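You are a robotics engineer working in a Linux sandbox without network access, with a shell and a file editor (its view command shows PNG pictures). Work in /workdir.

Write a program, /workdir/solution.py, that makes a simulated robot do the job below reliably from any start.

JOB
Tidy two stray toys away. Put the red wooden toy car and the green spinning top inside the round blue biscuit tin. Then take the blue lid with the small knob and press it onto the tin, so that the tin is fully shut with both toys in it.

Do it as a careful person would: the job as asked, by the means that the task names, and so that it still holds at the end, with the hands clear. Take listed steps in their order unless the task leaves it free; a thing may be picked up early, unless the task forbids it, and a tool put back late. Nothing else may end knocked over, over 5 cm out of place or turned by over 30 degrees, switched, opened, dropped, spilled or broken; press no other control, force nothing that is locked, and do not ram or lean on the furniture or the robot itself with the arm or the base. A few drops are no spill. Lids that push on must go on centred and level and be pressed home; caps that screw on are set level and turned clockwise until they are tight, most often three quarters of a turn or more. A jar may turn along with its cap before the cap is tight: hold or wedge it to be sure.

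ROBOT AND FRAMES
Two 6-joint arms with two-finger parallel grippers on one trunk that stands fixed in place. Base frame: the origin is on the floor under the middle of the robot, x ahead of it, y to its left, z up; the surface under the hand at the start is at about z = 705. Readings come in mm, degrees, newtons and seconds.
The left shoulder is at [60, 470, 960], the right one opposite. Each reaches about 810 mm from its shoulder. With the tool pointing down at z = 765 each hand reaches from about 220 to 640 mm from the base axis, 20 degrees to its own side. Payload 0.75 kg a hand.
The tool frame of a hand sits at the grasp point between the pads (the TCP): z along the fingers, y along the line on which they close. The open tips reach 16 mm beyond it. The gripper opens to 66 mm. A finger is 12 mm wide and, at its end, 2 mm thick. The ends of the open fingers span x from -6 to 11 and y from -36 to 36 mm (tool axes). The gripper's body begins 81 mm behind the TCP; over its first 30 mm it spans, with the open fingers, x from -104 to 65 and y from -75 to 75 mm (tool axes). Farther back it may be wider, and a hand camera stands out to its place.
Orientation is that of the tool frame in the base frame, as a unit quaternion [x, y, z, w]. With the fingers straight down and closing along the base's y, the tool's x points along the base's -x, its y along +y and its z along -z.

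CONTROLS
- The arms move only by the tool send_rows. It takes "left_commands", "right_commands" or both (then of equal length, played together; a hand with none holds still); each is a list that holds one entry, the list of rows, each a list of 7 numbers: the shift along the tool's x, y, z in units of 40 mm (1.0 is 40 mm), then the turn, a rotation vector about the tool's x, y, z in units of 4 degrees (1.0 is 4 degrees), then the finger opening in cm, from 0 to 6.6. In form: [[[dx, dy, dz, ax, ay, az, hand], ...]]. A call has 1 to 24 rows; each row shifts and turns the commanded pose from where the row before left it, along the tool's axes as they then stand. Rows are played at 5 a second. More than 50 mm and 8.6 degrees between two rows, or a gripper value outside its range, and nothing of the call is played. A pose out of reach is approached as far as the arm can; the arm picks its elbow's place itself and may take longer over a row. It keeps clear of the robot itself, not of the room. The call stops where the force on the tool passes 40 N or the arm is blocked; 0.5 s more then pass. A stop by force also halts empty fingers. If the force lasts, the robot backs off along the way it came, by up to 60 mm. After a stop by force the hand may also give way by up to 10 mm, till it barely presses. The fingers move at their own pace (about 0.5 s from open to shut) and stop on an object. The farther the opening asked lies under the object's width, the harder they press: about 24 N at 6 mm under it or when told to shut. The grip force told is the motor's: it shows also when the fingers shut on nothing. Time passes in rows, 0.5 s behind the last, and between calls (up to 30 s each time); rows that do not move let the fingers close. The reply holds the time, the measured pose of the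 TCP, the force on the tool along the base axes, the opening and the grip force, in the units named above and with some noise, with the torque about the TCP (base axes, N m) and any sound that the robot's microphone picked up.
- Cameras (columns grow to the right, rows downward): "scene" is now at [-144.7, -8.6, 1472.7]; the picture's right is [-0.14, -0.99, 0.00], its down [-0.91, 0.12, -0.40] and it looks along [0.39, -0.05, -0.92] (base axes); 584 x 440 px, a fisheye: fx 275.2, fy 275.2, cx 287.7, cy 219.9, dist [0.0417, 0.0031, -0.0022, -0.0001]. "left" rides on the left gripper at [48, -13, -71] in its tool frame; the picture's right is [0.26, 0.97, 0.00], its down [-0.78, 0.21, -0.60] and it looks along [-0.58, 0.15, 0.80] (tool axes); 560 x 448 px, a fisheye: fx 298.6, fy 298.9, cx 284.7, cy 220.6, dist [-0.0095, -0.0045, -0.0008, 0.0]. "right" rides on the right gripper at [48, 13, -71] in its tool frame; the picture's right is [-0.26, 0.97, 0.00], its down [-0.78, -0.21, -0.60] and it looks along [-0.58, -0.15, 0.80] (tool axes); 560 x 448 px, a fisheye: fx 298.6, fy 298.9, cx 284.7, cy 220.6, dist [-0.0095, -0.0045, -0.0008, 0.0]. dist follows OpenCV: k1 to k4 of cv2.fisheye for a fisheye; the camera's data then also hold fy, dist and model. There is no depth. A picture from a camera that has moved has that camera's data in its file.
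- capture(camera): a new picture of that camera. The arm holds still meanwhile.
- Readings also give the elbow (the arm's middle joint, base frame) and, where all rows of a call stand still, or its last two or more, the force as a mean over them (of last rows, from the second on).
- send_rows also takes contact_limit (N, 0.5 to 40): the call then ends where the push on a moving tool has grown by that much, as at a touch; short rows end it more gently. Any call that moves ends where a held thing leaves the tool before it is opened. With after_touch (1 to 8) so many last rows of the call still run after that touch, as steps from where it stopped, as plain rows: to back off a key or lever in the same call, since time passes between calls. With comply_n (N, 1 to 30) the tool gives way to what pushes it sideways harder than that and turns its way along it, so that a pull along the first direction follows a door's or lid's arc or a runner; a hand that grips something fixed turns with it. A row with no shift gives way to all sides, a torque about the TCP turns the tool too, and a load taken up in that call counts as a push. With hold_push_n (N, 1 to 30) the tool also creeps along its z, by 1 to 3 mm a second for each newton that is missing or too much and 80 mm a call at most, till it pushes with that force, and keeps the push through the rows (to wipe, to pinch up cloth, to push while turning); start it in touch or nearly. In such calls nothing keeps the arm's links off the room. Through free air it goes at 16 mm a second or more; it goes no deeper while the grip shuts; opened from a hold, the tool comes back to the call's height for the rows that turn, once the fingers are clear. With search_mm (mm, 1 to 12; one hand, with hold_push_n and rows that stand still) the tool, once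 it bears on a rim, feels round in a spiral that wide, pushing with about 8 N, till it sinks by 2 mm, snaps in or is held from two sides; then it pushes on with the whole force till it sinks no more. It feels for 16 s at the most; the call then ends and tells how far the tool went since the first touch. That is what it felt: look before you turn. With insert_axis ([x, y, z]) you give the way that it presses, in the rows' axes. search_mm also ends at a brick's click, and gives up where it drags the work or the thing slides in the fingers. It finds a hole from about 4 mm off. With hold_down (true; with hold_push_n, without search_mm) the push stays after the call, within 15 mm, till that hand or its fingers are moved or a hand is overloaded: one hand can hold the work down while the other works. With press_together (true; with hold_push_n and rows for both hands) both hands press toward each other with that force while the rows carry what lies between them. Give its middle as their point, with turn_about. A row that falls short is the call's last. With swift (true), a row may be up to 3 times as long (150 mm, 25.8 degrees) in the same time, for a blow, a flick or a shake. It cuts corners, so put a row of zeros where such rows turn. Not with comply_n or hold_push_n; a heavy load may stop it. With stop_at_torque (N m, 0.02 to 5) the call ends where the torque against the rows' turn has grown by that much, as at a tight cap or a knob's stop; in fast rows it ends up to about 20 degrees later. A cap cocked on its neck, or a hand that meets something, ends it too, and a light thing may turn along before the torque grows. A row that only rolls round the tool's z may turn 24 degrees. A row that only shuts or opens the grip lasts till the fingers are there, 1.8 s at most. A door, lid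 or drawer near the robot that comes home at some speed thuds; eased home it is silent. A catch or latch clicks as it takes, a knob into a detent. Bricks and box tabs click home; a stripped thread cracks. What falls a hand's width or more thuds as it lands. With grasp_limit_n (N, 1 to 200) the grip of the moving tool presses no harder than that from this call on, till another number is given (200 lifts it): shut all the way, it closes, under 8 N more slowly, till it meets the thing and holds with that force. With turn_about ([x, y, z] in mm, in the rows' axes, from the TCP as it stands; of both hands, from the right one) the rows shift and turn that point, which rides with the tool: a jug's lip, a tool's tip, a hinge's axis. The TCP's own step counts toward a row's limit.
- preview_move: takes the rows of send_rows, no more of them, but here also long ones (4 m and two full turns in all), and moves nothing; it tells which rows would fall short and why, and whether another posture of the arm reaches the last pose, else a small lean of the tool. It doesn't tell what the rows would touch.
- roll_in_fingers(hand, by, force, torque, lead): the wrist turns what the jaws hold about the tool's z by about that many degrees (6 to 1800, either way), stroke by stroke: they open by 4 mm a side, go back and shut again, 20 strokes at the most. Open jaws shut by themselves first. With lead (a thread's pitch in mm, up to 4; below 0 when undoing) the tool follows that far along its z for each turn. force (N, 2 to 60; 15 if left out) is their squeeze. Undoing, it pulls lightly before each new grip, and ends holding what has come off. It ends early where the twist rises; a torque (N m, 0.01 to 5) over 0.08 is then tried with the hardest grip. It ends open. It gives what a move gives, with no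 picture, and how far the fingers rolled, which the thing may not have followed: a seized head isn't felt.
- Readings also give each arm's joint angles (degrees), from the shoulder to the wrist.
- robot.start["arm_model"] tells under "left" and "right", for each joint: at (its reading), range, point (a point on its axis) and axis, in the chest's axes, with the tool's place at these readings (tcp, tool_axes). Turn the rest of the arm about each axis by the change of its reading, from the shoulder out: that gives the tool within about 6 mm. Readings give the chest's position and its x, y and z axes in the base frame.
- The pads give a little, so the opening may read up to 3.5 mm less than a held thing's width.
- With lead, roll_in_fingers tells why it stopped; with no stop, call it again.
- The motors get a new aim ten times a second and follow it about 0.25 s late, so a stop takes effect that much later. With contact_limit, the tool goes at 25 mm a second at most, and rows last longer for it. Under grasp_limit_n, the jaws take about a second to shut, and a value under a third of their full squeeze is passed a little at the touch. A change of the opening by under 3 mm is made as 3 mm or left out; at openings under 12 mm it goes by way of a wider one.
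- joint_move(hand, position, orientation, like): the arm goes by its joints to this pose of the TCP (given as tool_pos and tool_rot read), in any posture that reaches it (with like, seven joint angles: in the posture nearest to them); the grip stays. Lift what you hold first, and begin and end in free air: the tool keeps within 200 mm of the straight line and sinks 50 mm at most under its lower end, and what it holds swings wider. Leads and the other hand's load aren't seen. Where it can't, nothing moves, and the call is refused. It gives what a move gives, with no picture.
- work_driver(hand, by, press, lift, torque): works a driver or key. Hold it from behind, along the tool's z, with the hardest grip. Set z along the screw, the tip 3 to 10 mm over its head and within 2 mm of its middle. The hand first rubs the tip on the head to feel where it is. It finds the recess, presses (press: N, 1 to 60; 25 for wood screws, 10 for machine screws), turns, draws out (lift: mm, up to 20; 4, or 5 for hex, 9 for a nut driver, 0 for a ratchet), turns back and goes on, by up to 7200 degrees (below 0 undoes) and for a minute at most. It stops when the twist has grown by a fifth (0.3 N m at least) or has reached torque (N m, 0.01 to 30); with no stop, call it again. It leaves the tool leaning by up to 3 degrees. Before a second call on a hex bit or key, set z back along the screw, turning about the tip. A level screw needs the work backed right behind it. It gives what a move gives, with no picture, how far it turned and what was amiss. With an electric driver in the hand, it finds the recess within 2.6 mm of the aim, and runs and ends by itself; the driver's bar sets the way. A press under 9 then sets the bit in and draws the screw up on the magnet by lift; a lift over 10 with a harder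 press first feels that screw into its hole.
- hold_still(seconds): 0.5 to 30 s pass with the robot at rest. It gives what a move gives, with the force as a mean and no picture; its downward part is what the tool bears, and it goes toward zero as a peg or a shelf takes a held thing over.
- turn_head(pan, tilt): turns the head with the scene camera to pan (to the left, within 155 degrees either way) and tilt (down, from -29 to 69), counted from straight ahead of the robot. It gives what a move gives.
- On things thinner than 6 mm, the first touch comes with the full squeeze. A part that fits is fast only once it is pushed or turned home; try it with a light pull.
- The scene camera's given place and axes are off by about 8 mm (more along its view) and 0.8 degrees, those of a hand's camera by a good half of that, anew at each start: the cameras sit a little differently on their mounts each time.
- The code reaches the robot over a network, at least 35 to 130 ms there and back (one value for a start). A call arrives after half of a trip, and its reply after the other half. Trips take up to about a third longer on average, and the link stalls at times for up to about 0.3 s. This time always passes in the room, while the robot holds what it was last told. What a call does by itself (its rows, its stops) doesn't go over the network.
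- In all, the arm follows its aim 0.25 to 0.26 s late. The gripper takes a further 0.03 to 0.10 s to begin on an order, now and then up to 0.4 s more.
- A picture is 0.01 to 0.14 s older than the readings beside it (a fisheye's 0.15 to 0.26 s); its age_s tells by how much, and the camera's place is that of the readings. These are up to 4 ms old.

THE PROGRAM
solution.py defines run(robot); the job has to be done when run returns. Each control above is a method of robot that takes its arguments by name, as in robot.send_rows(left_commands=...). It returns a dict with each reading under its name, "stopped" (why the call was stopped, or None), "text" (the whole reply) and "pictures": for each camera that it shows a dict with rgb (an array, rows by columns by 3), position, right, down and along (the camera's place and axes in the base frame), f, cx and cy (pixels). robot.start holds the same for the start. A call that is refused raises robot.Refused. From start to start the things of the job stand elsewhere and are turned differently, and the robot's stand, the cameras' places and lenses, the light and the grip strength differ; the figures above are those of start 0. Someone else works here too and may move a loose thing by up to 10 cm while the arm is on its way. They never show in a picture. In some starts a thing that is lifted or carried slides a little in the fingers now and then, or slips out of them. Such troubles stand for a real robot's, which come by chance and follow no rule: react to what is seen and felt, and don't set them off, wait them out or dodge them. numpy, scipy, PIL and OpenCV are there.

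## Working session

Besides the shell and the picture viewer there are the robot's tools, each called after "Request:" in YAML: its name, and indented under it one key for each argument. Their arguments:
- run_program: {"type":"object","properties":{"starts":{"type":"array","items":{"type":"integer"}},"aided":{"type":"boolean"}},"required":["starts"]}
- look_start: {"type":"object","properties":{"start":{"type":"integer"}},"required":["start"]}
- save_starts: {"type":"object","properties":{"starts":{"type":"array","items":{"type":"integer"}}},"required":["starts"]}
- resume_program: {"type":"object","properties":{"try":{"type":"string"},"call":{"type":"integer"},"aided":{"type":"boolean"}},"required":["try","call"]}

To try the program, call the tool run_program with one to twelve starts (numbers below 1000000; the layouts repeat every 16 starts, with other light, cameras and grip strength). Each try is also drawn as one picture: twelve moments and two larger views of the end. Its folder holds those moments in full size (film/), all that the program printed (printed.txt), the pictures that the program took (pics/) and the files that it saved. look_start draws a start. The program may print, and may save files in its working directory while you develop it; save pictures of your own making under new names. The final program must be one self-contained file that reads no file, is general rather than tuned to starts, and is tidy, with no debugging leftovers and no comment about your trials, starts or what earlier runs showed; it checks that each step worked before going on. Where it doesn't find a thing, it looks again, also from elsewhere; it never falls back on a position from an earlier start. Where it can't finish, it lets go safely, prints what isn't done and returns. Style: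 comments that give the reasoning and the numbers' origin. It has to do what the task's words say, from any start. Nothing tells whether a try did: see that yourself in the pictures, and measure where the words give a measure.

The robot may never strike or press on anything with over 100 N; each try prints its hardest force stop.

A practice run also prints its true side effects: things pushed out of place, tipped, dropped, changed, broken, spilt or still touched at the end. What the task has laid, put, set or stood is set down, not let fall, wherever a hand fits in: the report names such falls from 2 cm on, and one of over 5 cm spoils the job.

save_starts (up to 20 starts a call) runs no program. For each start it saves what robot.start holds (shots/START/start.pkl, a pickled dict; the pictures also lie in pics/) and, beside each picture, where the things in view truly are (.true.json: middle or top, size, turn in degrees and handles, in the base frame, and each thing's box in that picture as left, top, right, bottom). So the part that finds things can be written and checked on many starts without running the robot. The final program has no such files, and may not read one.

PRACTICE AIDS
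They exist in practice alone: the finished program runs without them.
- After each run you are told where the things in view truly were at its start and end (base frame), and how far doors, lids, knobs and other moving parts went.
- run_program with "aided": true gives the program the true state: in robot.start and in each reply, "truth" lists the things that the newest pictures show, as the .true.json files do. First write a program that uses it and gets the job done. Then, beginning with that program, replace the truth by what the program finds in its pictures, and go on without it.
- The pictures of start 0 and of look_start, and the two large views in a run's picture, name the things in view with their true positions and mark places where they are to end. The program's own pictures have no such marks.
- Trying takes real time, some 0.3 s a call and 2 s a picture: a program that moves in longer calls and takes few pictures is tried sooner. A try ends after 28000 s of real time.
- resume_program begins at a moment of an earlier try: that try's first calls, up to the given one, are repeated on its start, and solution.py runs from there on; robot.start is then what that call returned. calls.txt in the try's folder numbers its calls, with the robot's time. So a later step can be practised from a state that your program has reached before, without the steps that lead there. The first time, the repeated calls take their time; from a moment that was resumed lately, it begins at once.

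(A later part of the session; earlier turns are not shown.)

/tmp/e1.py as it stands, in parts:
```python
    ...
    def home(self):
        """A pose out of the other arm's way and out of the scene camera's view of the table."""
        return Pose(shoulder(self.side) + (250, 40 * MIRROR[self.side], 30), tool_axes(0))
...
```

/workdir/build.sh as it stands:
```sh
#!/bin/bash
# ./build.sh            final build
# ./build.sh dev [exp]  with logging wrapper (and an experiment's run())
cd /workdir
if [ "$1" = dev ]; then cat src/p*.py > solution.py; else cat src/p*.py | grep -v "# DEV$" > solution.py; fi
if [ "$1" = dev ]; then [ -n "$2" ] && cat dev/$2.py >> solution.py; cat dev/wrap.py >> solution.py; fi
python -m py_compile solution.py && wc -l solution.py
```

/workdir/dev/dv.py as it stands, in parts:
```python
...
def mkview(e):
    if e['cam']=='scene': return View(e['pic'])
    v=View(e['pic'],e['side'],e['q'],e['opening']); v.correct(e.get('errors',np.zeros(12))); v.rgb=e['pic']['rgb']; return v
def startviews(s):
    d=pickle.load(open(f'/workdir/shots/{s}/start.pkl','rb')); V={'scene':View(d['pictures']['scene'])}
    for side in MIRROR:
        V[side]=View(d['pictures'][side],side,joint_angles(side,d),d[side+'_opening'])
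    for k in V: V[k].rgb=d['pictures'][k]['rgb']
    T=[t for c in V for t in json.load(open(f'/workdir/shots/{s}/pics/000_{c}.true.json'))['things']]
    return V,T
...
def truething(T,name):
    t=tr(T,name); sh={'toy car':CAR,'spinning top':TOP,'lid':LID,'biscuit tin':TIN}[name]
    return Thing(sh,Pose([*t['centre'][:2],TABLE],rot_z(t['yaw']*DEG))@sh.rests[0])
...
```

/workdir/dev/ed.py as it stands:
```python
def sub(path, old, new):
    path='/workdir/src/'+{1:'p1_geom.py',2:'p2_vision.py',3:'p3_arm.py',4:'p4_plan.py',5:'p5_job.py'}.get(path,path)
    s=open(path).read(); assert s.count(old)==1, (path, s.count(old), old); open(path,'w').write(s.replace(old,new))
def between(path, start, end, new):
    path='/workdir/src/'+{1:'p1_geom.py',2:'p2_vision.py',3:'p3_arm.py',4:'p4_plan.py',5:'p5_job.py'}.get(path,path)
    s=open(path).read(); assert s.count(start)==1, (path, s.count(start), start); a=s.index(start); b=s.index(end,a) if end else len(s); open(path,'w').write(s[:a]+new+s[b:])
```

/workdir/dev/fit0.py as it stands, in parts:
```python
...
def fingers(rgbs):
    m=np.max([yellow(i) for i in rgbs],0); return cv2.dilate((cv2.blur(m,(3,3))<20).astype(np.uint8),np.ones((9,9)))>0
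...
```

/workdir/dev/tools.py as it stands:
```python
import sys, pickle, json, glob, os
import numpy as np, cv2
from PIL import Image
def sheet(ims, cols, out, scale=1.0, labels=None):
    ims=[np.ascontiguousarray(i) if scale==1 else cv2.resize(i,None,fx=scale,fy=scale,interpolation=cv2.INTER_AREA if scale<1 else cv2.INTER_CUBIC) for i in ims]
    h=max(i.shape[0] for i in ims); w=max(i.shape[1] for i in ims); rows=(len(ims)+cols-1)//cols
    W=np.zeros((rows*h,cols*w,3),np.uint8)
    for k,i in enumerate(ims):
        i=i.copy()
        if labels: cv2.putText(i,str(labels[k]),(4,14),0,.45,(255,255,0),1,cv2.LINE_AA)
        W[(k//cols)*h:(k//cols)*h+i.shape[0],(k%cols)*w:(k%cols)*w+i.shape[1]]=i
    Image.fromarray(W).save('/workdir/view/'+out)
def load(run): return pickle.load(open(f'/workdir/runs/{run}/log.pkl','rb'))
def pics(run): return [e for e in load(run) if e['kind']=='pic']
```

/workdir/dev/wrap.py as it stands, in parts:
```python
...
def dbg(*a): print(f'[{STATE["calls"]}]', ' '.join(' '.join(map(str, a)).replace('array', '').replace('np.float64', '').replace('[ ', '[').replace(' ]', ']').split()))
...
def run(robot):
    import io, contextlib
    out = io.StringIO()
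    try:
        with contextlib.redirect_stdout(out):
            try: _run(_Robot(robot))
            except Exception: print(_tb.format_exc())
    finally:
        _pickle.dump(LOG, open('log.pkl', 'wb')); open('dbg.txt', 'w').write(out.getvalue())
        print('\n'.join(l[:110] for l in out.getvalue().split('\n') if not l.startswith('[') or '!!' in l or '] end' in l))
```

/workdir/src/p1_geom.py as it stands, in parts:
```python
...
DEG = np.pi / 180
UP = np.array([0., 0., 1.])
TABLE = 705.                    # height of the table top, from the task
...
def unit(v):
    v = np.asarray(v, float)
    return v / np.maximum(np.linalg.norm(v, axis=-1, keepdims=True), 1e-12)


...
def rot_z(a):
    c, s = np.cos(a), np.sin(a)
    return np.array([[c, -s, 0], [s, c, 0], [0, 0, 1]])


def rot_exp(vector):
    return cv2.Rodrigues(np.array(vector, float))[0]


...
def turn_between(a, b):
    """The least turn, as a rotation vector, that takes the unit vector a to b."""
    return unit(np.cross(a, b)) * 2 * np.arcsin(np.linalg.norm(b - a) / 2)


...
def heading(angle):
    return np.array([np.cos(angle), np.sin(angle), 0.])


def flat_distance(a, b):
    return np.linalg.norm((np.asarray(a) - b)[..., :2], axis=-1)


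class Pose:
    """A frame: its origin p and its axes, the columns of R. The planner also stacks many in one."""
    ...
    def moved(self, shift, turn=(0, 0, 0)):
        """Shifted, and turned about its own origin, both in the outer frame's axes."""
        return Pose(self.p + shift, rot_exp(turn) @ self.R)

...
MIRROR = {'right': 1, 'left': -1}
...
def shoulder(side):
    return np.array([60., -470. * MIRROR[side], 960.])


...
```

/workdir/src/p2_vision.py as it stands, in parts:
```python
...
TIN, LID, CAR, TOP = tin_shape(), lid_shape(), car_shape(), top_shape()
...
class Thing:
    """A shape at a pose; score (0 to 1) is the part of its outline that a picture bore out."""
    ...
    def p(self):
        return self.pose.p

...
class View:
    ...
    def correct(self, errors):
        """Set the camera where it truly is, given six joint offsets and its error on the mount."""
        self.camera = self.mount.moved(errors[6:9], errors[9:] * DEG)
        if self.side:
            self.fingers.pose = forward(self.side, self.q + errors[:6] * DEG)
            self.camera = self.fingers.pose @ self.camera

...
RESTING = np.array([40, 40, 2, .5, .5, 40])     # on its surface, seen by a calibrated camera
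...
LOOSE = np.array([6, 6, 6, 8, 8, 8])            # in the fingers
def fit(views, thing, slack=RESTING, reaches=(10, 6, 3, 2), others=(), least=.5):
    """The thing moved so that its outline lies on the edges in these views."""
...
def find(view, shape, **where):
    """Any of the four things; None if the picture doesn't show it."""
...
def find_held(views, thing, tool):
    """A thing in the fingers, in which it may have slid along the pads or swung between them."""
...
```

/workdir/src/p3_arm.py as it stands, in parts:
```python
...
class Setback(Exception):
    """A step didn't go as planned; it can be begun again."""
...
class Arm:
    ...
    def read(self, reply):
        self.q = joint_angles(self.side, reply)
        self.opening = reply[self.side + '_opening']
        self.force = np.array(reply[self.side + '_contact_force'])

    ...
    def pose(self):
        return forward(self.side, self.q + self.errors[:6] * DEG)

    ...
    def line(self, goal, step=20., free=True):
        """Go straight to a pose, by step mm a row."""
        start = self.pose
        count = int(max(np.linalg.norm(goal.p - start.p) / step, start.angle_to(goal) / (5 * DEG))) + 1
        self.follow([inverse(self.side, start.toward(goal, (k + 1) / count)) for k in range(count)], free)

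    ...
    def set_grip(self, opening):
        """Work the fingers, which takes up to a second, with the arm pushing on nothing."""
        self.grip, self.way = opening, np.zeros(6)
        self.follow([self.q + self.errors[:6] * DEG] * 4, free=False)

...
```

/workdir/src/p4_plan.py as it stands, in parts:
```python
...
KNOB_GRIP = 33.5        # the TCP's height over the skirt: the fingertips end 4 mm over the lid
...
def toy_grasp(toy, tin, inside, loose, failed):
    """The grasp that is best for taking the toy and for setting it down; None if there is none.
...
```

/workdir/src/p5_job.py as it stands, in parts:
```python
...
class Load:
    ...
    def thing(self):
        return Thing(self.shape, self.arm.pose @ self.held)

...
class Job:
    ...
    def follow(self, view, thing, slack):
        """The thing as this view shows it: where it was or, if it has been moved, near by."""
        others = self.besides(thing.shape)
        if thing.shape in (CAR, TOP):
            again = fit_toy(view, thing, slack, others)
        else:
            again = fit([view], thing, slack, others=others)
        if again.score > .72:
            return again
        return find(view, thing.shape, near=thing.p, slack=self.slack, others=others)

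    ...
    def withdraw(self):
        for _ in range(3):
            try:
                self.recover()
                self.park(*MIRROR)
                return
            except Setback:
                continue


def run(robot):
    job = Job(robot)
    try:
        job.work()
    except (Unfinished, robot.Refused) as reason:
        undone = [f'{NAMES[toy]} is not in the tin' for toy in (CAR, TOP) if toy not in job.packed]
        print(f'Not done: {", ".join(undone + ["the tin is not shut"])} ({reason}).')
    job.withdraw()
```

View /workdir/view/a.png

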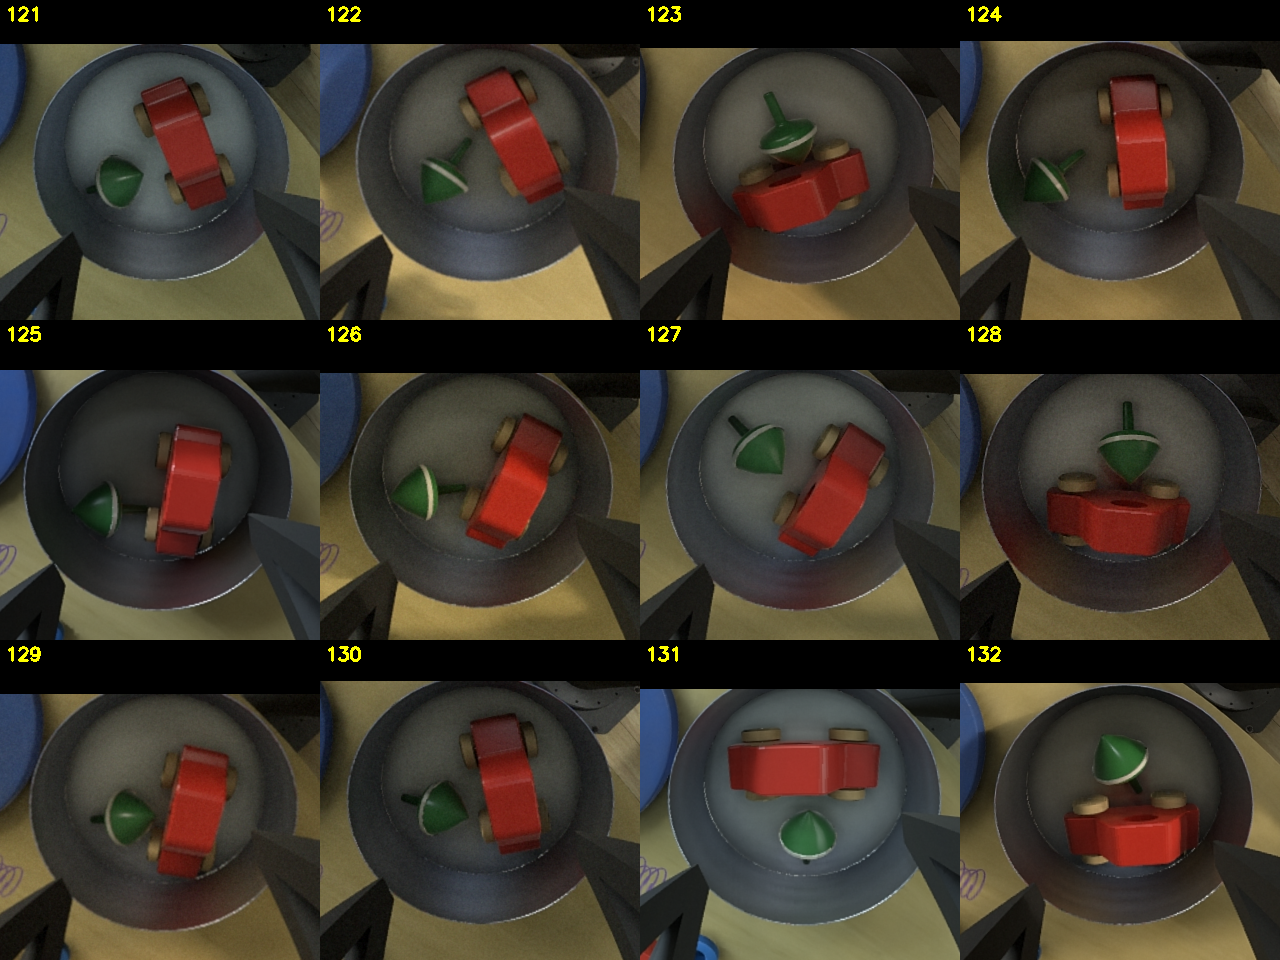

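```bash
cd /workdir && cat > dev/t_false.py <<'E'
import sys,re,time; sys.path.insert(0,'/workdir/dev')
from dv import *
from multiprocessing import Pool
def one(d):
    L=pickle.load(open(d+'/log.pkl','rb')); out=[]; n=0
    P=[e for e in L if e['kind']=='pic' and e['side']]
    E={}
    for e in P: E[e['side']]=e['errors']
    T={}
    for k,e in enumerate(P):
        for t in e['truth'] or []:
            if not (t['name']=='toy car' and t['centre'][1]<-450): T[t['name']]=t
        if k<11 and k%2: continue
        v=mkview(e); v.correct(E[e['side']]); n+=1
        others=[Thing(s,Pose((*T[nm]['centre'][:2],TABLE))) for s,nm in ((TIN,'biscuit tin'),) if nm in T]
        for shape,name in ((CAR,'toy car'),(TOP,'spinning top'),(LID,'lid')):
            t=find(v,shape,slack=RESTING,others=others)
            if t and (name not in T or flat_distance(t.middle,T[name]['centre'])>25):
                out.append(f"{d[-12:]} {e['call']} {e['side']} {name} {t.middle} {t.score:.2f} true {T.get(name,{}).get('centre')}")
    return n,out
if __name__=='__main__':
    ds=[d for pre in sys.argv[1:] for d in sorted(glob.glob(f'/workdir/runs/{pre}_*'))]
    tot=0
    with Pool(2) as p:
        for n,out in p.imap(one,ds):
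            tot+=n
            for o in out: print(o,flush=True)
    print(tot,'views')
E
OMP_NUM_THREADS=1 timeout 570 python3 dev/t_false.py 020 > /tmp/false.txt; wc -l /tmp/false.txt; awk '{print $4,$5}' /tmp/false.txt | sort | uniq -c | sort -rn | head -5; head -60 /tmp/false.txt
```

```text
16 /tmp/false.txt
     11 toy car
      3 spinning top
      1 lid [
      1  
020_start123 114 left spinning top [ 310.2 -199.   723.7] 0.78 true [281.0, -145.0, 783.0]
020_start124 54 right toy car [401.   98.2 739.5] 0.74 true [301.0, -54.0, 848.0]
020_start125 53 right toy car [432.6 102.2 739.3] 0.76 true [321.0, -55.0, 848.0]
020_start125 56 right toy car [349.7 -10.2 740.3] 0.74 true [324.0, -57.0, 790.0]
020_start126 53 right toy car [412.7  91.1 739.2] 0.77 true [314.0, -59.0, 844.0]
020_start126 57 right toy car [326.2 -21.8 761.8] 0.79 true [313.0, -55.0, 793.0]
020_start127 54 right toy car [407.3 113.4 739. ] 0.75 true [316.0, -42.0, 845.0]
020_start127 96 left spinning top [ 366.4 -150.5  728.5] 0.81 true [328.0, -111.0, 781.0]
020_start128 30 left lid [ 381.4 -333.   739.2] 0.67 true [400.0, -350.0, 722.0]
020_start129 54 right toy car [426.4 101.7 739.2] 0.78 true [323.0, -54.0, 846.0]
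020_start129 59 right toy car [330.1 -25.7 768.6] 0.80 true [325.0, -55.0, 791.0]
020_start129 106 left spinning top [ 607.  -289.7  724.6] 0.70 true [365.0, -105.0, 848.0]
020_start130 91 right toy car [452.4 113.8 739.5] 0.73 true [335.0, -46.0, 846.0]
020_start131 56 right toy car [468.6 -16.8 736.3] 0.78 true [308.0, -140.0, 856.0]
020_start131 96 left toy car [ 320.8 -170.9  731. ] 0.85 true [309.0, -145.0, 740.0]
461 views
```

```bash
cd /workdir && cat dev/t_plan.py; cat > dev/t_reach.py <<'E'
import sys; sys.path.insert(0,'/workdir/dev')
from dv import *
from multiprocessing import Pool
def one(s):
    rng=np.random.default_rng(s)
    V,T=startviews(s); out=[]
    try: top,tin=truething(T,'spinning top'),truething(T,'biscuit tin')
    except Exception: return s,None,[]
    car=Thing(CAR,Pose(tin.p+(-10,30,4),rot_z(.3)))
    for a in range(0,360,30):
        p=top.p+94*heading(a*DEG)
        if flat_distance(p,tin.p)<140: continue
        t=Thing(TOP,Pose((*p[:2],TABLE),rot_z(rng.uniform(0,6.28)))@TOP.rests[0])
        g=toy_grasp(t,tin,[car],np.zeros((0,3)),[])
        out.append((a,round(min(flat_distance(p,shoulder(k)) for k in MIRROR)),g and round(g.cost)))
    return s,top.p,out
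if __name__=='__main__':
    with Pool(2) as p:
        n=bad=0
        for s,tp,out in p.imap(one,range(16)):
            print(s,tp,' '.join(f'{d}:{c}' for a,d,c in out)); n+=len(out); bad+=sum(c is None for *_,c in out)
    print(bad,n)
E
OMP_NUM_THREADS=1 timeout 570 python3 dev/t_reach.py
```

```text
from dv import *
import time
one=lambda p:Pose(p.p[None],p.R[None])
def show(toy,tin,inside,fixed):
    t0=time.time(); g=toy_grasp(toy,tin,inside,fixed,[])
    if g is None: return f'NONE {[len(grasps(toy,k,tin,fixed)) for k in MIRROR]}',None
    tool=toy.pose@g.tool; p,c=setting_down(g.side,toy.shape,g.tool.inverse(),g.width,tin,inside); put=Thing(toy.shape,p@g.tool.inverse())
    fx=np.vstack([tin.skin]+[i.skin for i in inside])
    return f'{g.side[0]} c{g.cost:.0f} ln{lean_of(tool.R)/DEG:.0f} rm{hand_room(one(tool),opening_for(g.width),tin.skin)[0]:.0f} z{tool.p[2]-TABLE:.0f} b{(inverse(g.side,tool)[2]-UPPER_SKEW)/DEG:.0f} > c{c:.0f} ln{lean_of(p.R)/DEG:.0f} rm{hand_room(one(p),g.width+PLAY,fx)[0]:.0f} off{flat_distance(put.p,tin.p):.0f} b{(inverse(g.side,p)[2]-UPPER_SKEW)/DEG:.0f} gap{put.skin[:,2].min()-TIN_FLOOR:.0f} {time.time()-t0:.0f}s',put
if __name__=='__main__':
  for s in map(int,sys.argv[1:]):
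    V,T=startviews(s); tin,lid,car,top=(truething(T,n) for n in ('biscuit tin','lid','toy car','spinning top'))
    a,put=show(car,tin,[],np.vstack([lid.skin,top.skin]))
    b,_=show(top,tin,[put] if put else [],lid.skin)
    print(s,int(flat_distance(tin.p,shoulder('left'))),a,'| top',*(int(flat_distance(top.p,shoulder(k))) for k in MIRROR),'y',int(tr(T,'spinning top')['yaw']),'w',int(flat_distance(top.p,tin.p)-98),b,flush=True)
0 [469.  -43.  727.5] 660:6 677:17 628:7 586:7 563:4 570:4 527:4 572:0 620:4
1 [483.  -77.  727.5] 649:4 669:15 662:4 620:4 518:1 564:2 612:5
2 [521.   -5.  727.5] 724:None 691:10 643:3 598:3 571:2 592:4 637:3 685:5
3 [520.  -12.  727.5] 719:None 695:16 646:5 602:4 575:4 577:18 586:10 559:10 587:2 632:2 680:17
4 [585.  -30.  727.5] 759:None 757:None 709:17 664:15 635:10 634:None 598:11 629:3 675:18 723:None
5 [539.  -31.  727.5] 722:None 721:None 673:9 629:4 602:10 603:2 561:2 590:2 636:3 684:7
6 [500.  -80.  727.5] 661:5 680:22 676:19 634:13 612:11 530:2 577:0 624:7
7 [468.   24.  727.5] 672:9 631:2 583:1 539:0 513:0 516:3 571:4 614:5 663:10
8 [524.   37.  727.5] 706:9 668:5 620:2 575:0 545:6 621:7 665:13 713:None
9 [553.   56.  727.5] 718:None 682:8 634:7 588:1 556:0 551:11 655:13 699:None 737:None
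10 [553.   72.  727.5] 709:10 673:14 626:3 579:2 547:0 541:0 564:0 606:16 641:11 666:13 710:None 727:None
11 [485.  -31.  727.5] 680:4 680:11 632:6 588:2 565:3 569:7 520:2 547:1 592:2 640:4
12 [520.   42.  727.5] 700:14 662:4 614:5 568:0 539:0 537:0 563:0 597:9 622:7 665:15 714:28
13 [510.    3.  727.5] 717:28 677:6 629:4 584:3 558:0 559:6 588:4 633:3 681:22
14 [518.   11.  727.5] 718:None 679:4 631:8 586:1 558:1 558:2 573:23 600:2 644:5 692:8
15 [501.  -60.  727.5] 674:6 694:13 663:5 620:6 597:3 513:13 543:2 588:3 636:5
15 150
```

```bash
cd /workdir && python3 - <<'E'
import sys; sys.path.insert(0,'dev')
from ed import *
sub(5,'''        if again.score > .72:
            return again
''','''        if min(again.score, thing.score) > .75:     # a doubtful match is not built on
            return again
''')
sub(5,'''            except Setback:
                continue


def run''','''            except (Setback, self.link.robot.Refused) as setback:
                print(f'The hands are not clear yet: {setback}.')


def run''')
sub(5,'''    job.withdraw()
''','''    finally:
        job.withdraw()
''')
E
cat > dev/exp12.py <<'E'

_take, _seat = Job.take, Job.seat
N = dict(car=0, lid=0, seat=0)
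def fake(job, d):
    t = job.known[TIN]; job.known[TIN] = Thing(TIN, t.pose.moved(np.array(d, float)), t.score); dbg('FAKE tin', d)
def drop(job, arm):
    arm.set_grip(40); arm.set_grip(0); dbg('DROPPED'); raise Setback('dropped on purpose')
def take(self, shape, plan):
    load = _take(self, shape, plan)
    if shape is CAR:
        N['car'] += 1
        if N['car'] == 1: fake(self, (60, 60, 0))
    if shape is LID:
        N['lid'] += 1
        if N['lid'] == 1:
            load.arm.line(load.home.moved(90 * UP)); drop(self, load.arm)
        if N['lid'] == 2: fake(self, (50, -70, 0))
    return load
def seat(self, load, watcher):
    N['seat'] += 1
    if N['seat'] == 1:
        rng = np.random.default_rng(int(self.known[TIN].p[0]))
        load.arm.line(load.arm.pose.moved(45 * UP + rng.uniform(15, 70) * heading(rng.uniform(-3, 0)))); drop(self, load.arm)
    return _seat(self, load, watcher)
Job.take, Job.seat = take, seat
E
./build.sh dev exp12
```

```text
1703 solution.py
```

Request:
run_program:
  starts: [133,134,135,136]
  aided: true

```text
start 133: the program ran to its end; ended at 546 s after 373 calls; force stops 0; side effects: none; picture: runs/021_start133/film.png
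truly, at the start (base frame, mm): toy car middle [425.0, 210.0, 736.0], turned -6.0 degrees; biscuit tin middle [335.0, -109.0, 747.0], turned -178.0 degrees; spinning top middle [539.0, -31.0, 728.0], turned 1.0 degrees; rear wheels of the red toy car middle [389.0, 214.0, 721.0], turned to -0.0 degrees (shut 0.0, open 360.0); lid middle [400.0, -350.0, 722.0], turned -90.0 degrees; front wheels of the red toy car middle [461.0, 206.0, 721.0], turned to -0.0 degrees (shut 0.0, open 360.0); green hexagon block middle [608.0, -349.0, 724.0], turned -39.0 degrees; blue cylinder block middle [608.0, -243.0, 724.0], turned -73.0 degrees; yellow triangle block middle [635.0, -293.0, 724.0], turned -56.0 degrees; glockenspiel mallet middle [512.0, -520.0, 713.0], turned -90.0 degrees; rear wheels of the blue toy car middle [360.0, -588.0, 721.0], turned to 0.0 degrees (shut 0.0, open 360.0); toy glockenspiel middle [600.0, -520.0, 718.0], turned -90.0 degrees; red cube block middle [630.0, -190.0, 721.0], turned -90.0 degrees; toy car middle [360.0, -624.0, 736.0], turned -90.0 degrees; blue stacking ring middle [585.0, -120.0, 714.0], turned -90.0 degrees; shape sorter lid middle [763.0, -265.0, 794.0], turned to -0.0 degrees (shut 0.0, open 115.0)
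truly, at the end (base frame, mm): biscuit tin middle [331.0, -118.0, 747.0], turned -177.0 degrees; rear wheels of the blue toy car middle [360.0, -588.0, 721.0], turned to 0.0 degrees (shut 0.0, open 360.0); toy car middle [360.0, -624.0, 736.0], turned -90.0 degrees; front wheels of the blue toy car middle [360.0, -660.0, 721.0], turned to 0.0 degrees (shut 0.0, open 360.0); glockenspiel mallet middle [512.0, -520.0, 713.0], turned -90.0 degrees; lid middle [331.0, -118.0, 793.0], turned -58.0 degrees; green hexagon block middle [608.0, -349.0, 724.0], turned -39.0 degrees; toy glockenspiel middle [600.0, -520.0, 718.0], turned -90.0 degrees; middle birch drawer middle [381.0, -328.0, 591.0], slid to 0.0 (shut 0.0, open 304.0); yellow triangle block middle [635.0, -293.0, 724.0], turned -56.0 degrees; blue cylinder block middle [608.0, -243.0, 724.0], turned -73.0 degrees
truly, parts that move: rear wheels of the red toy car turns from 0 (shut) to 360 (open) degrees: -0 at the start, -0 to 372 on the way, 352.5 at the end; front wheels of the red toy car turns from 0 (shut) to 360 (open) degrees: -0 at the start, -0 to 385.5 on the way, 384.4 at the end; rear wheels of the blue toy car turns from 0 (shut) to 360 (open) degrees: 0 at the start, 0 to 0 on the way, 0 at the end; shape sorter lid turns from 0 (shut) to 115 (open) degrees: -0 at the start, -0 to -0 on the way, -0 at the end; front wheels of the blue toy car turns from 0 (shut) to 360 (open) degrees: 0 at the start, 0 to 0 on the way, 0 at the end; middle birch drawer slides from 0 (shut) to 304 (open) mm: 0 at the start, 0 to 0 on the way, 0 at the end; top grey drawer slides from 0 (shut) to 296 (open) mm: 0 at the start, 0 to 0 on the way, 0 at the end; left birch drawer slides from 0 (shut) to 304 (open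) mm: 0 at the start, 0 to 0 on the way, 0 at the end
Trying again: the red car is not where it was.
[128] !! stopped in row 6 (right hand): the held thing left the tool; the commanded pose is now the measured o
Trying again: stopped in row 6 (right hand): the held thing left the tool; the commanded pose is now the measu
[187] !!  thud
Trying again: dropped on purpose.
Trying again: dropped on purpose.
Trying again: the lid would not go on.
[353] !!  snap
[369] end [(([0.1, -0.2, 0.]), (0.4), (0.9)), (([-0.9, 1.3, -2.2]), (1.9), (0.71))] True TRUE [0. 0. 46.] tilt

start 134: the program ran to its end; ended at 359 s after 241 calls; force stops 0; side effects: none; picture: runs/021_start134/film.png
truly, at the start (base frame, mm): toy car middle [345.0, 43.0, 736.0], turned -33.0 degrees; biscuit tin middle [330.0, -130.0, 747.0], turned -90.0 degrees; spinning top middle [500.0, -80.0, 728.0], turned -74.0 degrees; front wheels of the red toy car middle [375.0, 23.0, 721.0], turned to -0.0 degrees (shut 0.0, open 360.0); rear wheels of the red toy car middle [315.0, 63.0, 721.0], turned to -0.0 degrees (shut 0.0, open 360.0); lid middle [400.0, -350.0, 722.0], turned -90.0 degrees; blue stacking ring middle [585.0, -120.0, 714.0], turned -90.0 degrees; rear wheels of the blue toy car middle [360.0, -588.0, 721.0], turned to 0.0 degrees (shut 0.0, open 360.0); toy car middle [360.0, -624.0, 736.0], turned -90.0 degrees; glockenspiel mallet middle [512.0, -520.0, 713.0], turned -90.0 degrees; green hexagon block middle [608.0, -349.0, 724.0], turned -39.0 degrees; green stacking ring middle [665.0, -65.0, 714.0], turned -90.0 degrees; toy glockenspiel middle [600.0, -520.0, 718.0], turned -90.0 degrees; red cube block middle [630.0, -190.0, 721.0], turned -90.0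 degrees; front wheels of the blue toy car middle [360.0, -660.0, 721.0], turned to 0.0 degrees (shut 0.0, open 360.0); yellow triangle block middle [635.0, -293.0, 724.0], turned -56.0 degrees
truly, at the end (base frame, mm): biscuit tin middle [330.0, -130.0, 747.0], turned -90.0 degrees; rear wheels of the blue toy car middle [360.0, -588.0, 721.0], turned to 0.0 degrees (shut 0.0, open 360.0); toy car middle [360.0, -624.0, 736.0], turned -90.0 degrees; front wheels of the blue toy car middle [360.0, -660.0, 721.0], turned to 0.0 degrees (shut 0.0, open 360.0); lid middle [331.0, -130.0, 794.0], turned -55.0 degrees; glockenspiel mallet middle [512.0, -520.0, 713.0], turned -90.0 degrees; toy glockenspiel middle [600.0, -520.0, 718.0], turned -90.0 degrees; green hexagon block middle [608.0, -349.0, 724.0], turned -39.0 degrees; middle birch drawer middle [381.0, -328.0, 591.0], slid to 0.0 (shut 0.0, open 304.0); yellow triangle block middle [635.0, -293.0, 724.0], turned -56.0 degrees; blue cylinder block middle [608.0, -243.0, 724.0], turned -73.0 degrees
truly, parts that move: front wheels of the red toy car turns from 0 (shut) to 360 (open) degrees: -0 at the start, -0.2 to 17.5 on the way, 17.2 at the end; rear wheels of the red toy car turns from 0 (shut) to 360 (open) degrees: -0 at the start, -13.7 to 0.8 on the way, -13.4 at the end; rear wheels of the blue toy car turns from 0 (shut) to 360 (open) degrees: 0 at the start, 0 to 0 on the way, 0 at the end; front wheels of the blue toy car turns from 0 (shut) to 360 (open) degrees: 0 at the start, 0 to 0 on the way, 0 at the end; middle birch drawer slides from 0 (shut) to 304 (open) mm: 0 at the start, 0 to 0 on the way, 0 at the end; top grey drawer slides from 0 (shut) to 296 (open) mm: 0 at the start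, 0 to 0 on the way, 0 at the end; left birch drawer slides from 0 (shut) to 304 (open) mm: 0 at the start, 0 to 0 on the way, 0 at the end; shape sorter lid turns from 0 (shut) to 115 (open) degrees: -0 at the start, -0 to -0 on the way, -0 at the end
[135] !!  thud
Trying again: dropped on purpose.
Trying again: dropped on purpose.
[224] !!  snap
[237] end [(([1.4, -1. , 1.1]), (0.4), (0.96)), (([-0.1, 0.3, -0.3]), (0.7), (0.7))] True TRUE [1. 0. 47.] til

start 135: the program ran to its end; ended at 347 s after 240 calls; force stops 0; side effects: none; picture: runs/021_start135/film.png
truly, at the start (base frame, mm): toy car middle [345.0, 195.0, 736.0], turned 136.0 degrees; biscuit tin middle [315.0, -78.0, 747.0], turned -1.0 degrees; spinning top middle [468.0, 24.0, 728.0], turned -98.0 degrees; lid middle [400.0, -300.0, 722.0], turned -90.0 degrees; rear wheels of the red toy car middle [371.0, 170.0, 721.0], turned to 0.0 degrees (shut 0.0, open 360.0); front wheels of the red toy car middle [319.0, 220.0, 721.0], turned to 0.0 degrees (shut 0.0, open 360.0); green hexagon block middle [608.0, -299.0, 724.0], turned -39.0 degrees; blue cylinder block middle [608.0, -193.0, 724.0], turned -73.0 degrees; rear wheels of the blue toy car middle [360.0, -538.0, 721.0], turned to 0.0 degrees (shut 0.0, open 360.0); yellow triangle block middle [635.0, -243.0, 724.0], turned -56.0 degrees; toy car middle [360.0, -574.0, 736.0], turned -90.0 degrees; glockenspiel mallet middle [512.0, -470.0, 713.0], turned -90.0 degrees; red cube block middle [630.0, -140.0, 721.0], turned -90.0 degrees; blue stacking ring middle [585.0, -70.0, 714.0], turned -90.0 degrees; toy glockenspiel middle [600.0, -470.0, 718.0], turned -90.0 degrees
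truly, at the end (base frame, mm): biscuit tin middle [315.0, -78.0, 747.0], turned -1.0 degrees; rear wheels of the blue toy car middle [360.0, -538.0, 721.0], turned to 0.0 degrees (shut 0.0, open 360.0); toy car middle [360.0, -574.0, 736.0], turned -90.0 degrees; front wheels of the blue toy car middle [360.0, -610.0, 721.0], turned to 0.0 degrees (shut 0.0, open 360.0); glockenspiel mallet middle [512.0, -470.0, 713.0], turned -90.0 degrees; toy glockenspiel middle [600.0, -470.0, 718.0], turned -90.0 degrees; lid middle [316.0, -78.0, 794.0], turned -55.0 degrees; green hexagon block middle [608.0, -299.0, 724.0], turned -39.0 degrees; sponge middle [535.0, -685.0, 721.0]; middle birch drawer middle [381.0, -278.0, 591.0], slid to 0.0 (shut 0.0, open 304.0)
truly, parts that move: rear wheels of the red toy car turns from 0 (shut) to 360 (open) degrees: 0 at the start, -5.5 to 0 on the way, -5.3 at the end; front wheels of the red toy car turns from 0 (shut) to 360 (open) degrees: 0 at the start, -7.6 to 6.9 on the way, 6.9 at the end; rear wheels of the blue toy car turns from 0 (shut) to 360 (open) degrees: 0 at the start, 0 to 0 on the way, 0 at the end; front wheels of the blue toy car turns from 0 (shut) to 360 (open) degrees: 0 at the start, 0 to 0 on the way, 0 at the end; middle birch drawer slides from 0 (shut) to 304 (open) mm: 0 at the start, 0 to 0 on the way, 0 at the end; shape sorter lid turns from 0 (shut) to 115 (open) degrees: -0 at the start, -0 to -0 on the way, -0 at the end; left birch drawer slides from 0 (shut) to 304 (open) mm: 0 at the start, 0 to 0 on the way, 0 at the end
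Trying again: dropped on purpose.
Trying again: dropped on purpose.
[222] !!  snap
[236] end [(([1.9, 0.1, 0.6]), (0.4), (0.94)), (([0.9, 1.3, -0.7]), (1.0), (0.67))] True TRUE [1. 0. 47.] tilt

start 136: the program ran to its end; ended at 366 s after 252 calls; force stops 0; side effects: none; picture: runs/021_start136/film.png
truly, at the start (base frame, mm): toy car middle [362.0, 228.0, 736.0], turned -120.0 degrees; biscuit tin middle [381.0, -5.0, 747.0], turned 91.0 degrees; spinning top middle [524.0, 37.0, 728.0], turned -98.0 degrees; lid middle [450.0, -250.0, 722.0], turned -90.0 degrees; front wheels of the red toy car middle [344.0, 197.0, 721.0], turned to 0.0 degrees (shut 0.0, open 360.0); rear wheels of the red toy car middle [380.0, 259.0, 721.0], turned to 0.0 degrees (shut 0.0, open 360.0)
truly, at the end (base frame, mm): biscuit tin middle [382.0, -4.0, 747.0], turned 91.0 degrees; toy car middle [410.0, -524.0, 736.0], turned -90.0 degrees; rear wheels of the blue toy car middle [410.0, -488.0, 721.0], turned to 0.0 degrees (shut 0.0, open 360.0); front wheels of the blue toy car middle [410.0, -560.0, 721.0], turned to 0.0 degrees (shut 0.0, open 360.0); glockenspiel mallet middle [562.0, -420.0, 713.0], turned -90.0 degrees; sponge middle [585.0, -635.0, 721.0]; toy glockenspiel middle [650.0, -420.0, 718.0], turned -90.0 degrees
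truly, parts that move: front wheels of the red toy car turns from 0 (shut) to 360 (open) degrees: 0 at the start, -3.4 to 0.5 on the way, -2.1 at the end; rear wheels of the red toy car turns from 0 (shut) to 360 (open) degrees: 0 at the start, -0.8 to 2.5 on the way, 0.2 at the end; rear wheels of the blue toy car turns from 0 (shut) to 360 (open) degrees: 0 at the start, 0 to 0 on the way, 0 at the end; front wheels of the blue toy car turns from 0 (shut) to 360 (open) degrees: 0 at the start, 0 to 0 on the way, 0 at the end; middle birch drawer slides from 0 (shut) to 304 (open) mm: 0 at the start, 0 to 0 on the way, 0 at the end; left birch drawer slides from 0 (shut) to 304 (open) mm: 0 at the start, 0 to 0 on the way, 0 at the end; top grey drawer slides from 0 (shut) to 296 (open) mm: 0 at the start, 0 to 0 on the way, 0 at the end; shape sorter lid turns from 0 (shut) to 115 (open) degrees: -0 at the start, -0 to -0 on the way, -0 at the end
[141] !!  thud
Trying again: dropped on purpose.
Trying again: dropped on purpose.
[236] !!  snap
[248] end [(([1.4, 1.3, -0.5]), (0.7), (1.0)), (([1. , -0.4, -1.3]), (0.3), (0.66))] True TRUE [0. 0. 46.] til
```

```bash
cd /workdir; awk '/DROPPED/{n++} n>=2' runs/021_start133/dbg.txt | grep -v press | cut -c1-150; grep -A8 FAKE runs/021_start134/dbg.txt | cut -c1-130
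```

```text
[238] DROPPED
Trying again: dropped on purpose.
[243] locate the lid [326.9 -152.1 711.5] (([326.4, -152.6, 791.8]), (1.0)) err [-0.6 -3.6]
[246] last look 0 (([0. , 0.2, -0.2]), 0, (0.84))
[252] gripped right 18.9 [-2.2 0.3 -0.2] lean 9 bend 100
[255] held [-1.8 1.4 1.5] [-0. -0.7 -0.1] 0.88 18.9
[261] held [-0.8 -0. -0.3] [-0. -0.5 0.] 0.82 18.9
[261] watch [0.2 0.1 1.5] 0.98 err [-0.7 -5.]
[264] held [-0. -0.1 -0.1] [-0.4 0.2 0.] 0.78 18.9
[264] watch [0.5 0.3 1.3] 0.97 err [-0.4 -5.]
[264] offset [-1. -2.3 94.3] kin [-1.1 -1.8 96.5] TRUE [0. -2. 71.] tilt 1
[272] hover [-0.1 0.3 85.9] TRUE [1. 1. 62.] tilt 1
[275] held [-2. 3.9 -0.4] [-4.5 1.8 0.] 0.48 18.9
[275] low [0.2 6.3 80.2] [2.3 4.8] [-3.4 -6.8 16.9] TRUE [3. 2. 55.] tilt 3
[281] held [-0.1 1.7 0.3] [-0.7 -0.1 0.] 0.48 18.9
[281] low [-0.4 6.1 79.6] [2.7 5.6] [-5.2 -6.4 11.1] TRUE [3. 1. 54.] tilt 4
[287] held [-0.2 -1.1 -0.2] [1.4 0. -0.1] 0.47 18.9
[287] low [-0.4 3.4 80.4] [3.1 4.1] [-4.5 -6. 16.8] TRUE [3. 1. 55.] tilt 4
[293] held [-0. 2.5 0.3] [-0. -0.4 0.] 0.45 18.9
[293] low [-2. 3.6 78.8] [3.4 4.5] [-6.5 -8.4 10.3] TRUE [3. -1. 54.] tilt 5
[299] held [0.3 -0.3 -0.1] [-0.5 0.3 0.7] 0.48 18.9
[299] low [-3.8 0.4 77.8] [4.2 5.4] [2.2 4.2 14.9] TRUE [3. 0. 53.] tilt 5
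Trying again: the lid would not go on.
[318] locate the lid [322.7 -143. 794.4] (([323. , -148.9, 793.1]), (1.0)) err [-0. -3.9]
[321] last look 0 (([0.3, 0.5, -0.2]), 0, (0.81))
[325] gripped right 18.9 [0.2 -0.4 -0.6] lean 8 bend 99
[328] held [-0.1 -0.3 0.7] [0.7 -0.7 -0.1] 0.85 18.9
[333] held [-1.5 -0.4 -0.5] [-0. -0.7 -0.] 0.84 18.9
[333] watch [-3.9 -8.6 0.2] 0.97 err [-1. -4.8]
[338] locate the tin [334.2 -114.2 747.1] (([330.5, -123. , 746.7]), (0.96)) err [-0.5 -5.]
[346] held [-0.3 0. 0.3] [-0.5 0. -0.] 0.82 18.9
[346] watch [-0.2 0.5 1.4] 0.96 err [-0.8 -4.5]
[349] held [0.5 0.4 -0.1] [-0.1 0.1 -0.] 0.75 18.9
[349] watch [-0.1 0.2 0.9] 1.0 err [-0.7 -4.7]
[349] offset [0.2 -0.9 95.7] kin [-0.3 -0.4 97.3] TRUE [1. -1. 71.] tilt 1
[352] hover [-0. 0. 89.7] TRUE [1. 0. 65.] tilt 1
[353] !!  snap
[355] held [0.6 3.8 -0.2] [-2.5 -1.1 0.6] 0.6 18.9
[355] low [-1.7 4.3 71.4] [-0.1 3.4] [-8.4 -11.5 6.2] TRUE [0. 0. 46.] tilt 0
[369] end [(([0.1, -0.2, 0.]), (0.4), (0.9)), (([-0.9, 1.3, -2.2]), (1.9), (0.71))] True TRUE [0. 0. 46.] tilt 0
[52] FAKE tin (60, 60, 0)
[52] place 3 (5, ([21.5, -28.8, 8.5]), 'bend', 69)
[56] watch [-3.7 -9.2 0.] 0.02 err [57.5 47.]
[63] locate the tin [391.2 -73.8 746.4] (([331.1, -134. , 746.9]), (0.74)) err [1.1 -4.]
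[65] place 3 (5, ([30.4, -19.2, 7.9]), 'bend', 91)
[69] watch [-1.1 0.2 2.] 0.85 err [-0.1 -3.6]
[70] held [-3.7 -1.9 -0.4] [10.9 -3.3 3.1] 0.72 37.4
[70] slid 5
[72] watch [-1. 0.1 1.7] 0.72 err [0. -3.8]
--
[154] FAKE tin (50, -70, 0)
[159] held [-1.6 0.6 -0.8] [-0.7 -0.8 0.] 0.89 18.9
[159] watch [-1. -1.4 0.4] 0.11 err [50.4 -75.7]
[164] locate the tin [381.2 -204.4 746.8] None
[171] locate the tin [381.2 -204.4 746.8] (([330.8, -133.8, 746.9]), (0.95)) err [0.8 -3.8]
[178] held [-0.5 -0.4 -0.5] [-0. -0.2 0.] 0.82 18.5
[178] watch [-0.5 0.1 1.4] 0.99 err [0.1 -3.6]
[181] held [0.2 0.1 0.] [-0.3 0.1 0.] 0.8 18.5
[181] watch [-0.2 0. 0.6] 0.97 err [0.4 -3.7]
```

```bash
cd /workdir && cat > dev/t_tilt.py <<'E'
import sys,re; sys.path.insert(0,'/workdir/dev')
from dv import *
from multiprocessing import Pool
def one(d):
    txt=open(d+'/dbg.txt').read(); L=pickle.load(open(d+'/log.pkl','rb')); out=[]
    for c,a,b,t,tl_ in re.findall(r'\[(\d+)\] low \[([^\]]*)\] \[([^\]]*)\] \[[^\]]*\] TRUE \[([^\]]*)\] tilt (\d+)',txt):
        f=lambda s:np.array([float(x) for x in s.split()])
        V=[mkview(e) for e in L if e['kind']=='pic' and e['call'] in (int(c)-1,int(c))]
        if len(V)<2: continue
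        hand=V[0].fingers.pose
        n=np.r_[f(b)*DEG,1]; R=rot_exp(turn_between(UP,unit(n)))
        g=Thing(LID,Pose(hand.p-KNOB_GRIP*R[:,2],R))
        j=find_held(V,g,hand)
        S=[fit([v],j,LOOSE,(10,6,3,2),least=.25) for v in V]
        out.append((d[-12:],int(c),f(t),int(tl_),[x.pose.R[:2,2]/DEG for x in (j,*S)],[x.p[2]-TABLE for x in (j,*S)],[x.score for x in (j,*S)]))
    return out
if __name__=='__main__':
    ds=[d for pre in sys.argv[1:] for d in sorted(glob.glob(f'/workdir/runs/{pre}_*'))]
    with Pool(2) as p: R=[r for out in p.map(one,ds) for r in out]
    pickle.dump(R,open('/tmp/tilt.pkl','wb'))
    for d,c,t,tl_,N,Z,S in R:
        if tl_>=3: print(d,c,t,tl_,*N,np.round(np.array(Z)-t[2]-25,1),np.round(S,2).tolist())
    lv=[r for r in R if r[3]<=1]
    print('level',len(lv),np.sqrt(np.mean([np.square(r[4]) for r in lv],axis=0)).round(2).tolist(),np.mean([r[4] for r in lv],axis=0).round(2).tolist())
    print('z',np.mean([np.array(r[5])-r[2][2]-25 for r in R],0),np.std([np.array(r[5])-r[2][2]-25 for r in R],0))
E
OMP_NUM_THREADS=1 timeout 570 python3 dev/t_tilt.py 016 017 018 019 020 021
```

```text
016_start105 152 [ 2.  0. 50.] 3 [1.7 4.2] [1.7 2.9] [0.9 3.9] [ 0.   0.4 -1.5] [0.58, 0.85, 0.53]
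016_start107 132 [ 4.  0. 54.] 4 [3.7 0.9] [ 3.5 -0.5] [3.1 0.3] [ 0.8  1.  -0.5] [0.65, 1.0, 0.64]
016_start108 160 [ 4.  2. 56.] 3 [1.1 2.7] [2.3 1.6] [1.4 2.2] [0.5 0.9 1.1] [0.63, 1.0, 0.53]
016_start108 166 [ 3.  2. 56.] 4 [1.7 2.7] [2.8 1.8] [2.1 2.2] [0.2 0.6 0.5] [0.68, 1.0, 0.61]
016_start108 172 [ 4.  2. 55.] 4 [2. 3.] [3.2 1.9] [2.2 2.3] [0.6 1.  1.4] [0.65, 1.0, 0.57]
016_start108 178 [ 3.  1. 53.] 5 [3.2 2.3] [4.2 1.7] [3.7 1.9] [0.6 1.  0.8] [0.68, 0.98, 0.6]
016_start118 135 [ 5.  3. 57.] 3 [3.  2.2] [2. 2.] [2.4 2.4] [ 1.1  1.3 -0.5] [0.62, 0.98, 0.52]
016_start118 141 [ 4.  5. 55.] 6 [1.7 6.2] [3.  4.2] [1.5 5.7] [1.1 1.4 0.8] [0.59, 0.95, 0.5]
016_start118 147 [ 5.  5. 55.] 6 [2.5 6.2] [3.8 4.4] [2.1 5.5] [1.5 1.5 1.3] [0.59, 0.93, 0.49]
016_start118 153 [ 5.  5. 55.] 6 [2.4 6.3] [3.8 4.4] [2.4 5. ] [1.5 1.7 1.9] [0.61, 0.9, 0.54]
016_start118 159 [ 6.  5. 56.] 7 [2.6 6.4] [3.6 4.7] [2.3 5.2] [1.  1.2 1.1] [0.58, 0.95, 0.53]
016_start118 165 [ 6.  7. 55.] 6 [1.6 6.7] [4.1 4.4] [2. 5.] [1.2 1.7 2.4] [0.6, 0.95, 0.57]
017_start118 22 [ 4.  5. 57.] 3 [-0.1  3.4] [0.8 2.7] [-0.2  3.5] [1.2 1.5 0.4] [0.58, 0.98, 0.49]
017_start118 31 [ 3.  0. 55.] 4 [3.  0.9] [2.3 0.3] [2.7 1.1] [ 0.8  1.3 -0.9] [0.64, 1.0, 0.54]
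017_start118 71 [ 7.  3. 57.] 3 [2.6 2.4] [2.  1.3] [2.3 2.1] [ 0.8  1.6 -0.2] [0.61, 0.93, 0.52]
017_start118 92 [-1.  3. 56.] 3 [-1.4  2.2] [-2.  2.] [-1.9  3.2] [ 0.6  1.4 -1.1] [0.64, 0.95, 0.56]
017_start118 113 [ 3. -1. 56.] 3 [ 2.6 -0.9] [ 1.4 -1.1] [ 2.3 -0.5] [ 0.   0.7 -1.2] [0.66, 1.0, 0.57]
017_start118 143 [ 4.  1. 54.] 4 [3.9 1.4] [3.2 0.4] [3.2 1.4] [ 0.2  1.1 -1.1] [0.6, 1.0, 0.54]
017_start118 165 [-1.  3. 53.] 4 [-1.4  3.6] [-2.2  4.3] [-1.3  3.5] [1.3 1.7 0.4] [0.6, 1.0, 0.49]
017_start118 204 [ 1. -2. 53.] 4 [ 2.8 -2. ] [ 1.3 -2.3] [ 1.8 -1.7] [ 1.3  2.2 -0.5] [0.62, 1.0, 0.56]
018_start113 283 [ 0.  1. 50.] 3 [-0.6  2.8] [-1.8  1.1] [-1.3  2.7] [ 0.9  1.8 -0.8] [0.63, 0.9, 0.56]
018_start120 178 [ 3.  0. 53.] 5 [3.7 2.1] [4.1 1. ] [3.4 2.1] [ 0.7  1.2 -0.7] [0.61, 0.98, 0.52]
020_start121 173 [ 3.  1. 53.] 5 [3.6 3.6] [4.  2.5] [1.8 4.8] [ 0.4  0.9 -2.5] [0.62, 0.98, 0.57]
020_start125 138 [ 4.  1. 57.] 3 [1.2 1.8] [2.3 0.2] [1.6 1.7] [-0.3  0.5  0.3] [0.63, 0.98, 0.53]
020_start125 144 [ 3.  0. 55.] 3 [1.8 0.4] [ 2.6 -0.4] [1.9 0.2] [0.5 1.1 0.6] [0.6, 0.98, 0.52]
020_start127 139 [ 3.  1. 55.] 3 [2.4 2.1] [2.5 0.9] [2.2 1.7] [ 0.8  1.2 -0.3] [0.64, 0.98, 0.57]
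020_start130 177 [ 1.  3. 54.] 3 [1.1 3.8] [0.8 3.4] [0.2 4.6] [2.8 2.8 0.2] [0.62, 0.98, 0.54]
021_start133 275 [ 3.  2. 55.] 3 [2.3 5.5] [2.5 1.4] [-0.3  6.5] [ 0.3  0.9 -4.1] [0.48, 0.8, 0.52]
021_start133 281 [ 3.  1. 54.] 4 [2.6 5.5] [3.2 1.2] [0.1 7. ] [ 0.9  1.4 -4.4] [0.49, 0.8, 0.51]
021_start133 287 [ 3.  1. 55.] 4 [2.5 2.2] [3.7 0.2] [1.6 3.2] [ 0.9  1.  -2.1] [0.56, 0.85, 0.56]
021_start133 293 [ 3. -1. 54.] 5 [3.2 0.9] [ 3.8 -0.6] [2.5 0.9] [ 0.3  0.4 -1.8] [0.57, 0.88, 0.58]
021_start133 299 [ 3.  0. 53.] 5 [1.1 8.3] [-0.6  5.8] [-1.2  7.5] [-10.4  -7.1 -10. ] [0.48, 0.55, 0.42]
level 25 [[0.89, 1.43], [0.81, 0.82], [1.1, 2.14]] [[0.6, 1.15], [0.06, 0.08], [-0.32, 1.82]]
z [ 0.4  1.  -1. ] [1.4 1.1 1.7]
```

```bash
cd /workdir && cat > dev/t_tilt2.py <<'E'
import sys,re; sys.path.insert(0,'/workdir/dev')
from dv import *
from multiprocessing import Pool
def one(d):
    txt=open(d+'/dbg.txt').read(); L=pickle.load(open(d+'/log.pkl','rb')); out=[]
    for c,t,tl_ in re.findall(r'\[(\d+)\] offset .* TRUE \[([^\]]*)\] tilt (\d+)',txt):
        f=lambda s:np.array([float(x) for x in s.split()])
        V=[mkview(e) for e in L if e['kind']=='pic' and e['call'] in (int(c)-1,int(c))]
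        if len(V)<2: continue
        hand=V[0].fingers.pose
        g=Thing(LID,Pose(hand.p-KNOB_GRIP*UP))
        j=find_held(V,g,hand); o=find_held(V[:1],g,hand)
        out.append((d[-12:],int(c),f(t),int(tl_),[x.pose.R[:2,2]/DEG for x in (j,o)],[x.p[2]-TABLE for x in (j,o)],[x.score for x in (j,o)]))
    return out
if __name__=='__main__':
    ds=[d for pre in sys.argv[1:] for d in sorted(glob.glob(f'/workdir/runs/{pre}_*'))]
    with Pool(2) as p: R=[r for out in p.map(one,ds) for r in out]
    for k in (0,1,2,3):
        Q=[r for r in R if r[3]==k]
        if Q: print(k,len(Q),np.mean([np.linalg.norm(r[4],axis=1) for r in Q],0).round(2).tolist(),np.std([np.linalg.norm(r[4],axis=1) for r in Q],0).round(2).tolist(),np.mean([r[4] for r in Q],0).round(2).tolist())
    print('z',np.mean([np.array(r[5])-r[2][2]-25 for r in R],0),np.std([np.array(r[5])-r[2][2]-25 for r in R],0),'min score',np.min([r[6] for r in R],0))
E
OMP_NUM_THREADS=1 timeout 570 python3 dev/t_tilt2.py 015 016 017 018 019 020 021
```

```text
0 1 [0.58, 1.45] [0.0, 0.0] [[0.16, 0.56], [-1.31, -0.62]]
1 39 [0.35, 0.89] [0.24, 0.43] [[0.01, 0.08], [0.1, -0.6]]
2 3 [0.21, 1.81] [0.1, 0.48] [[-0.02, 0.02], [-0.28, -1.74]]
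z [0.5 1. ] [0.6 0.6] min score [0.6 0.8]
```

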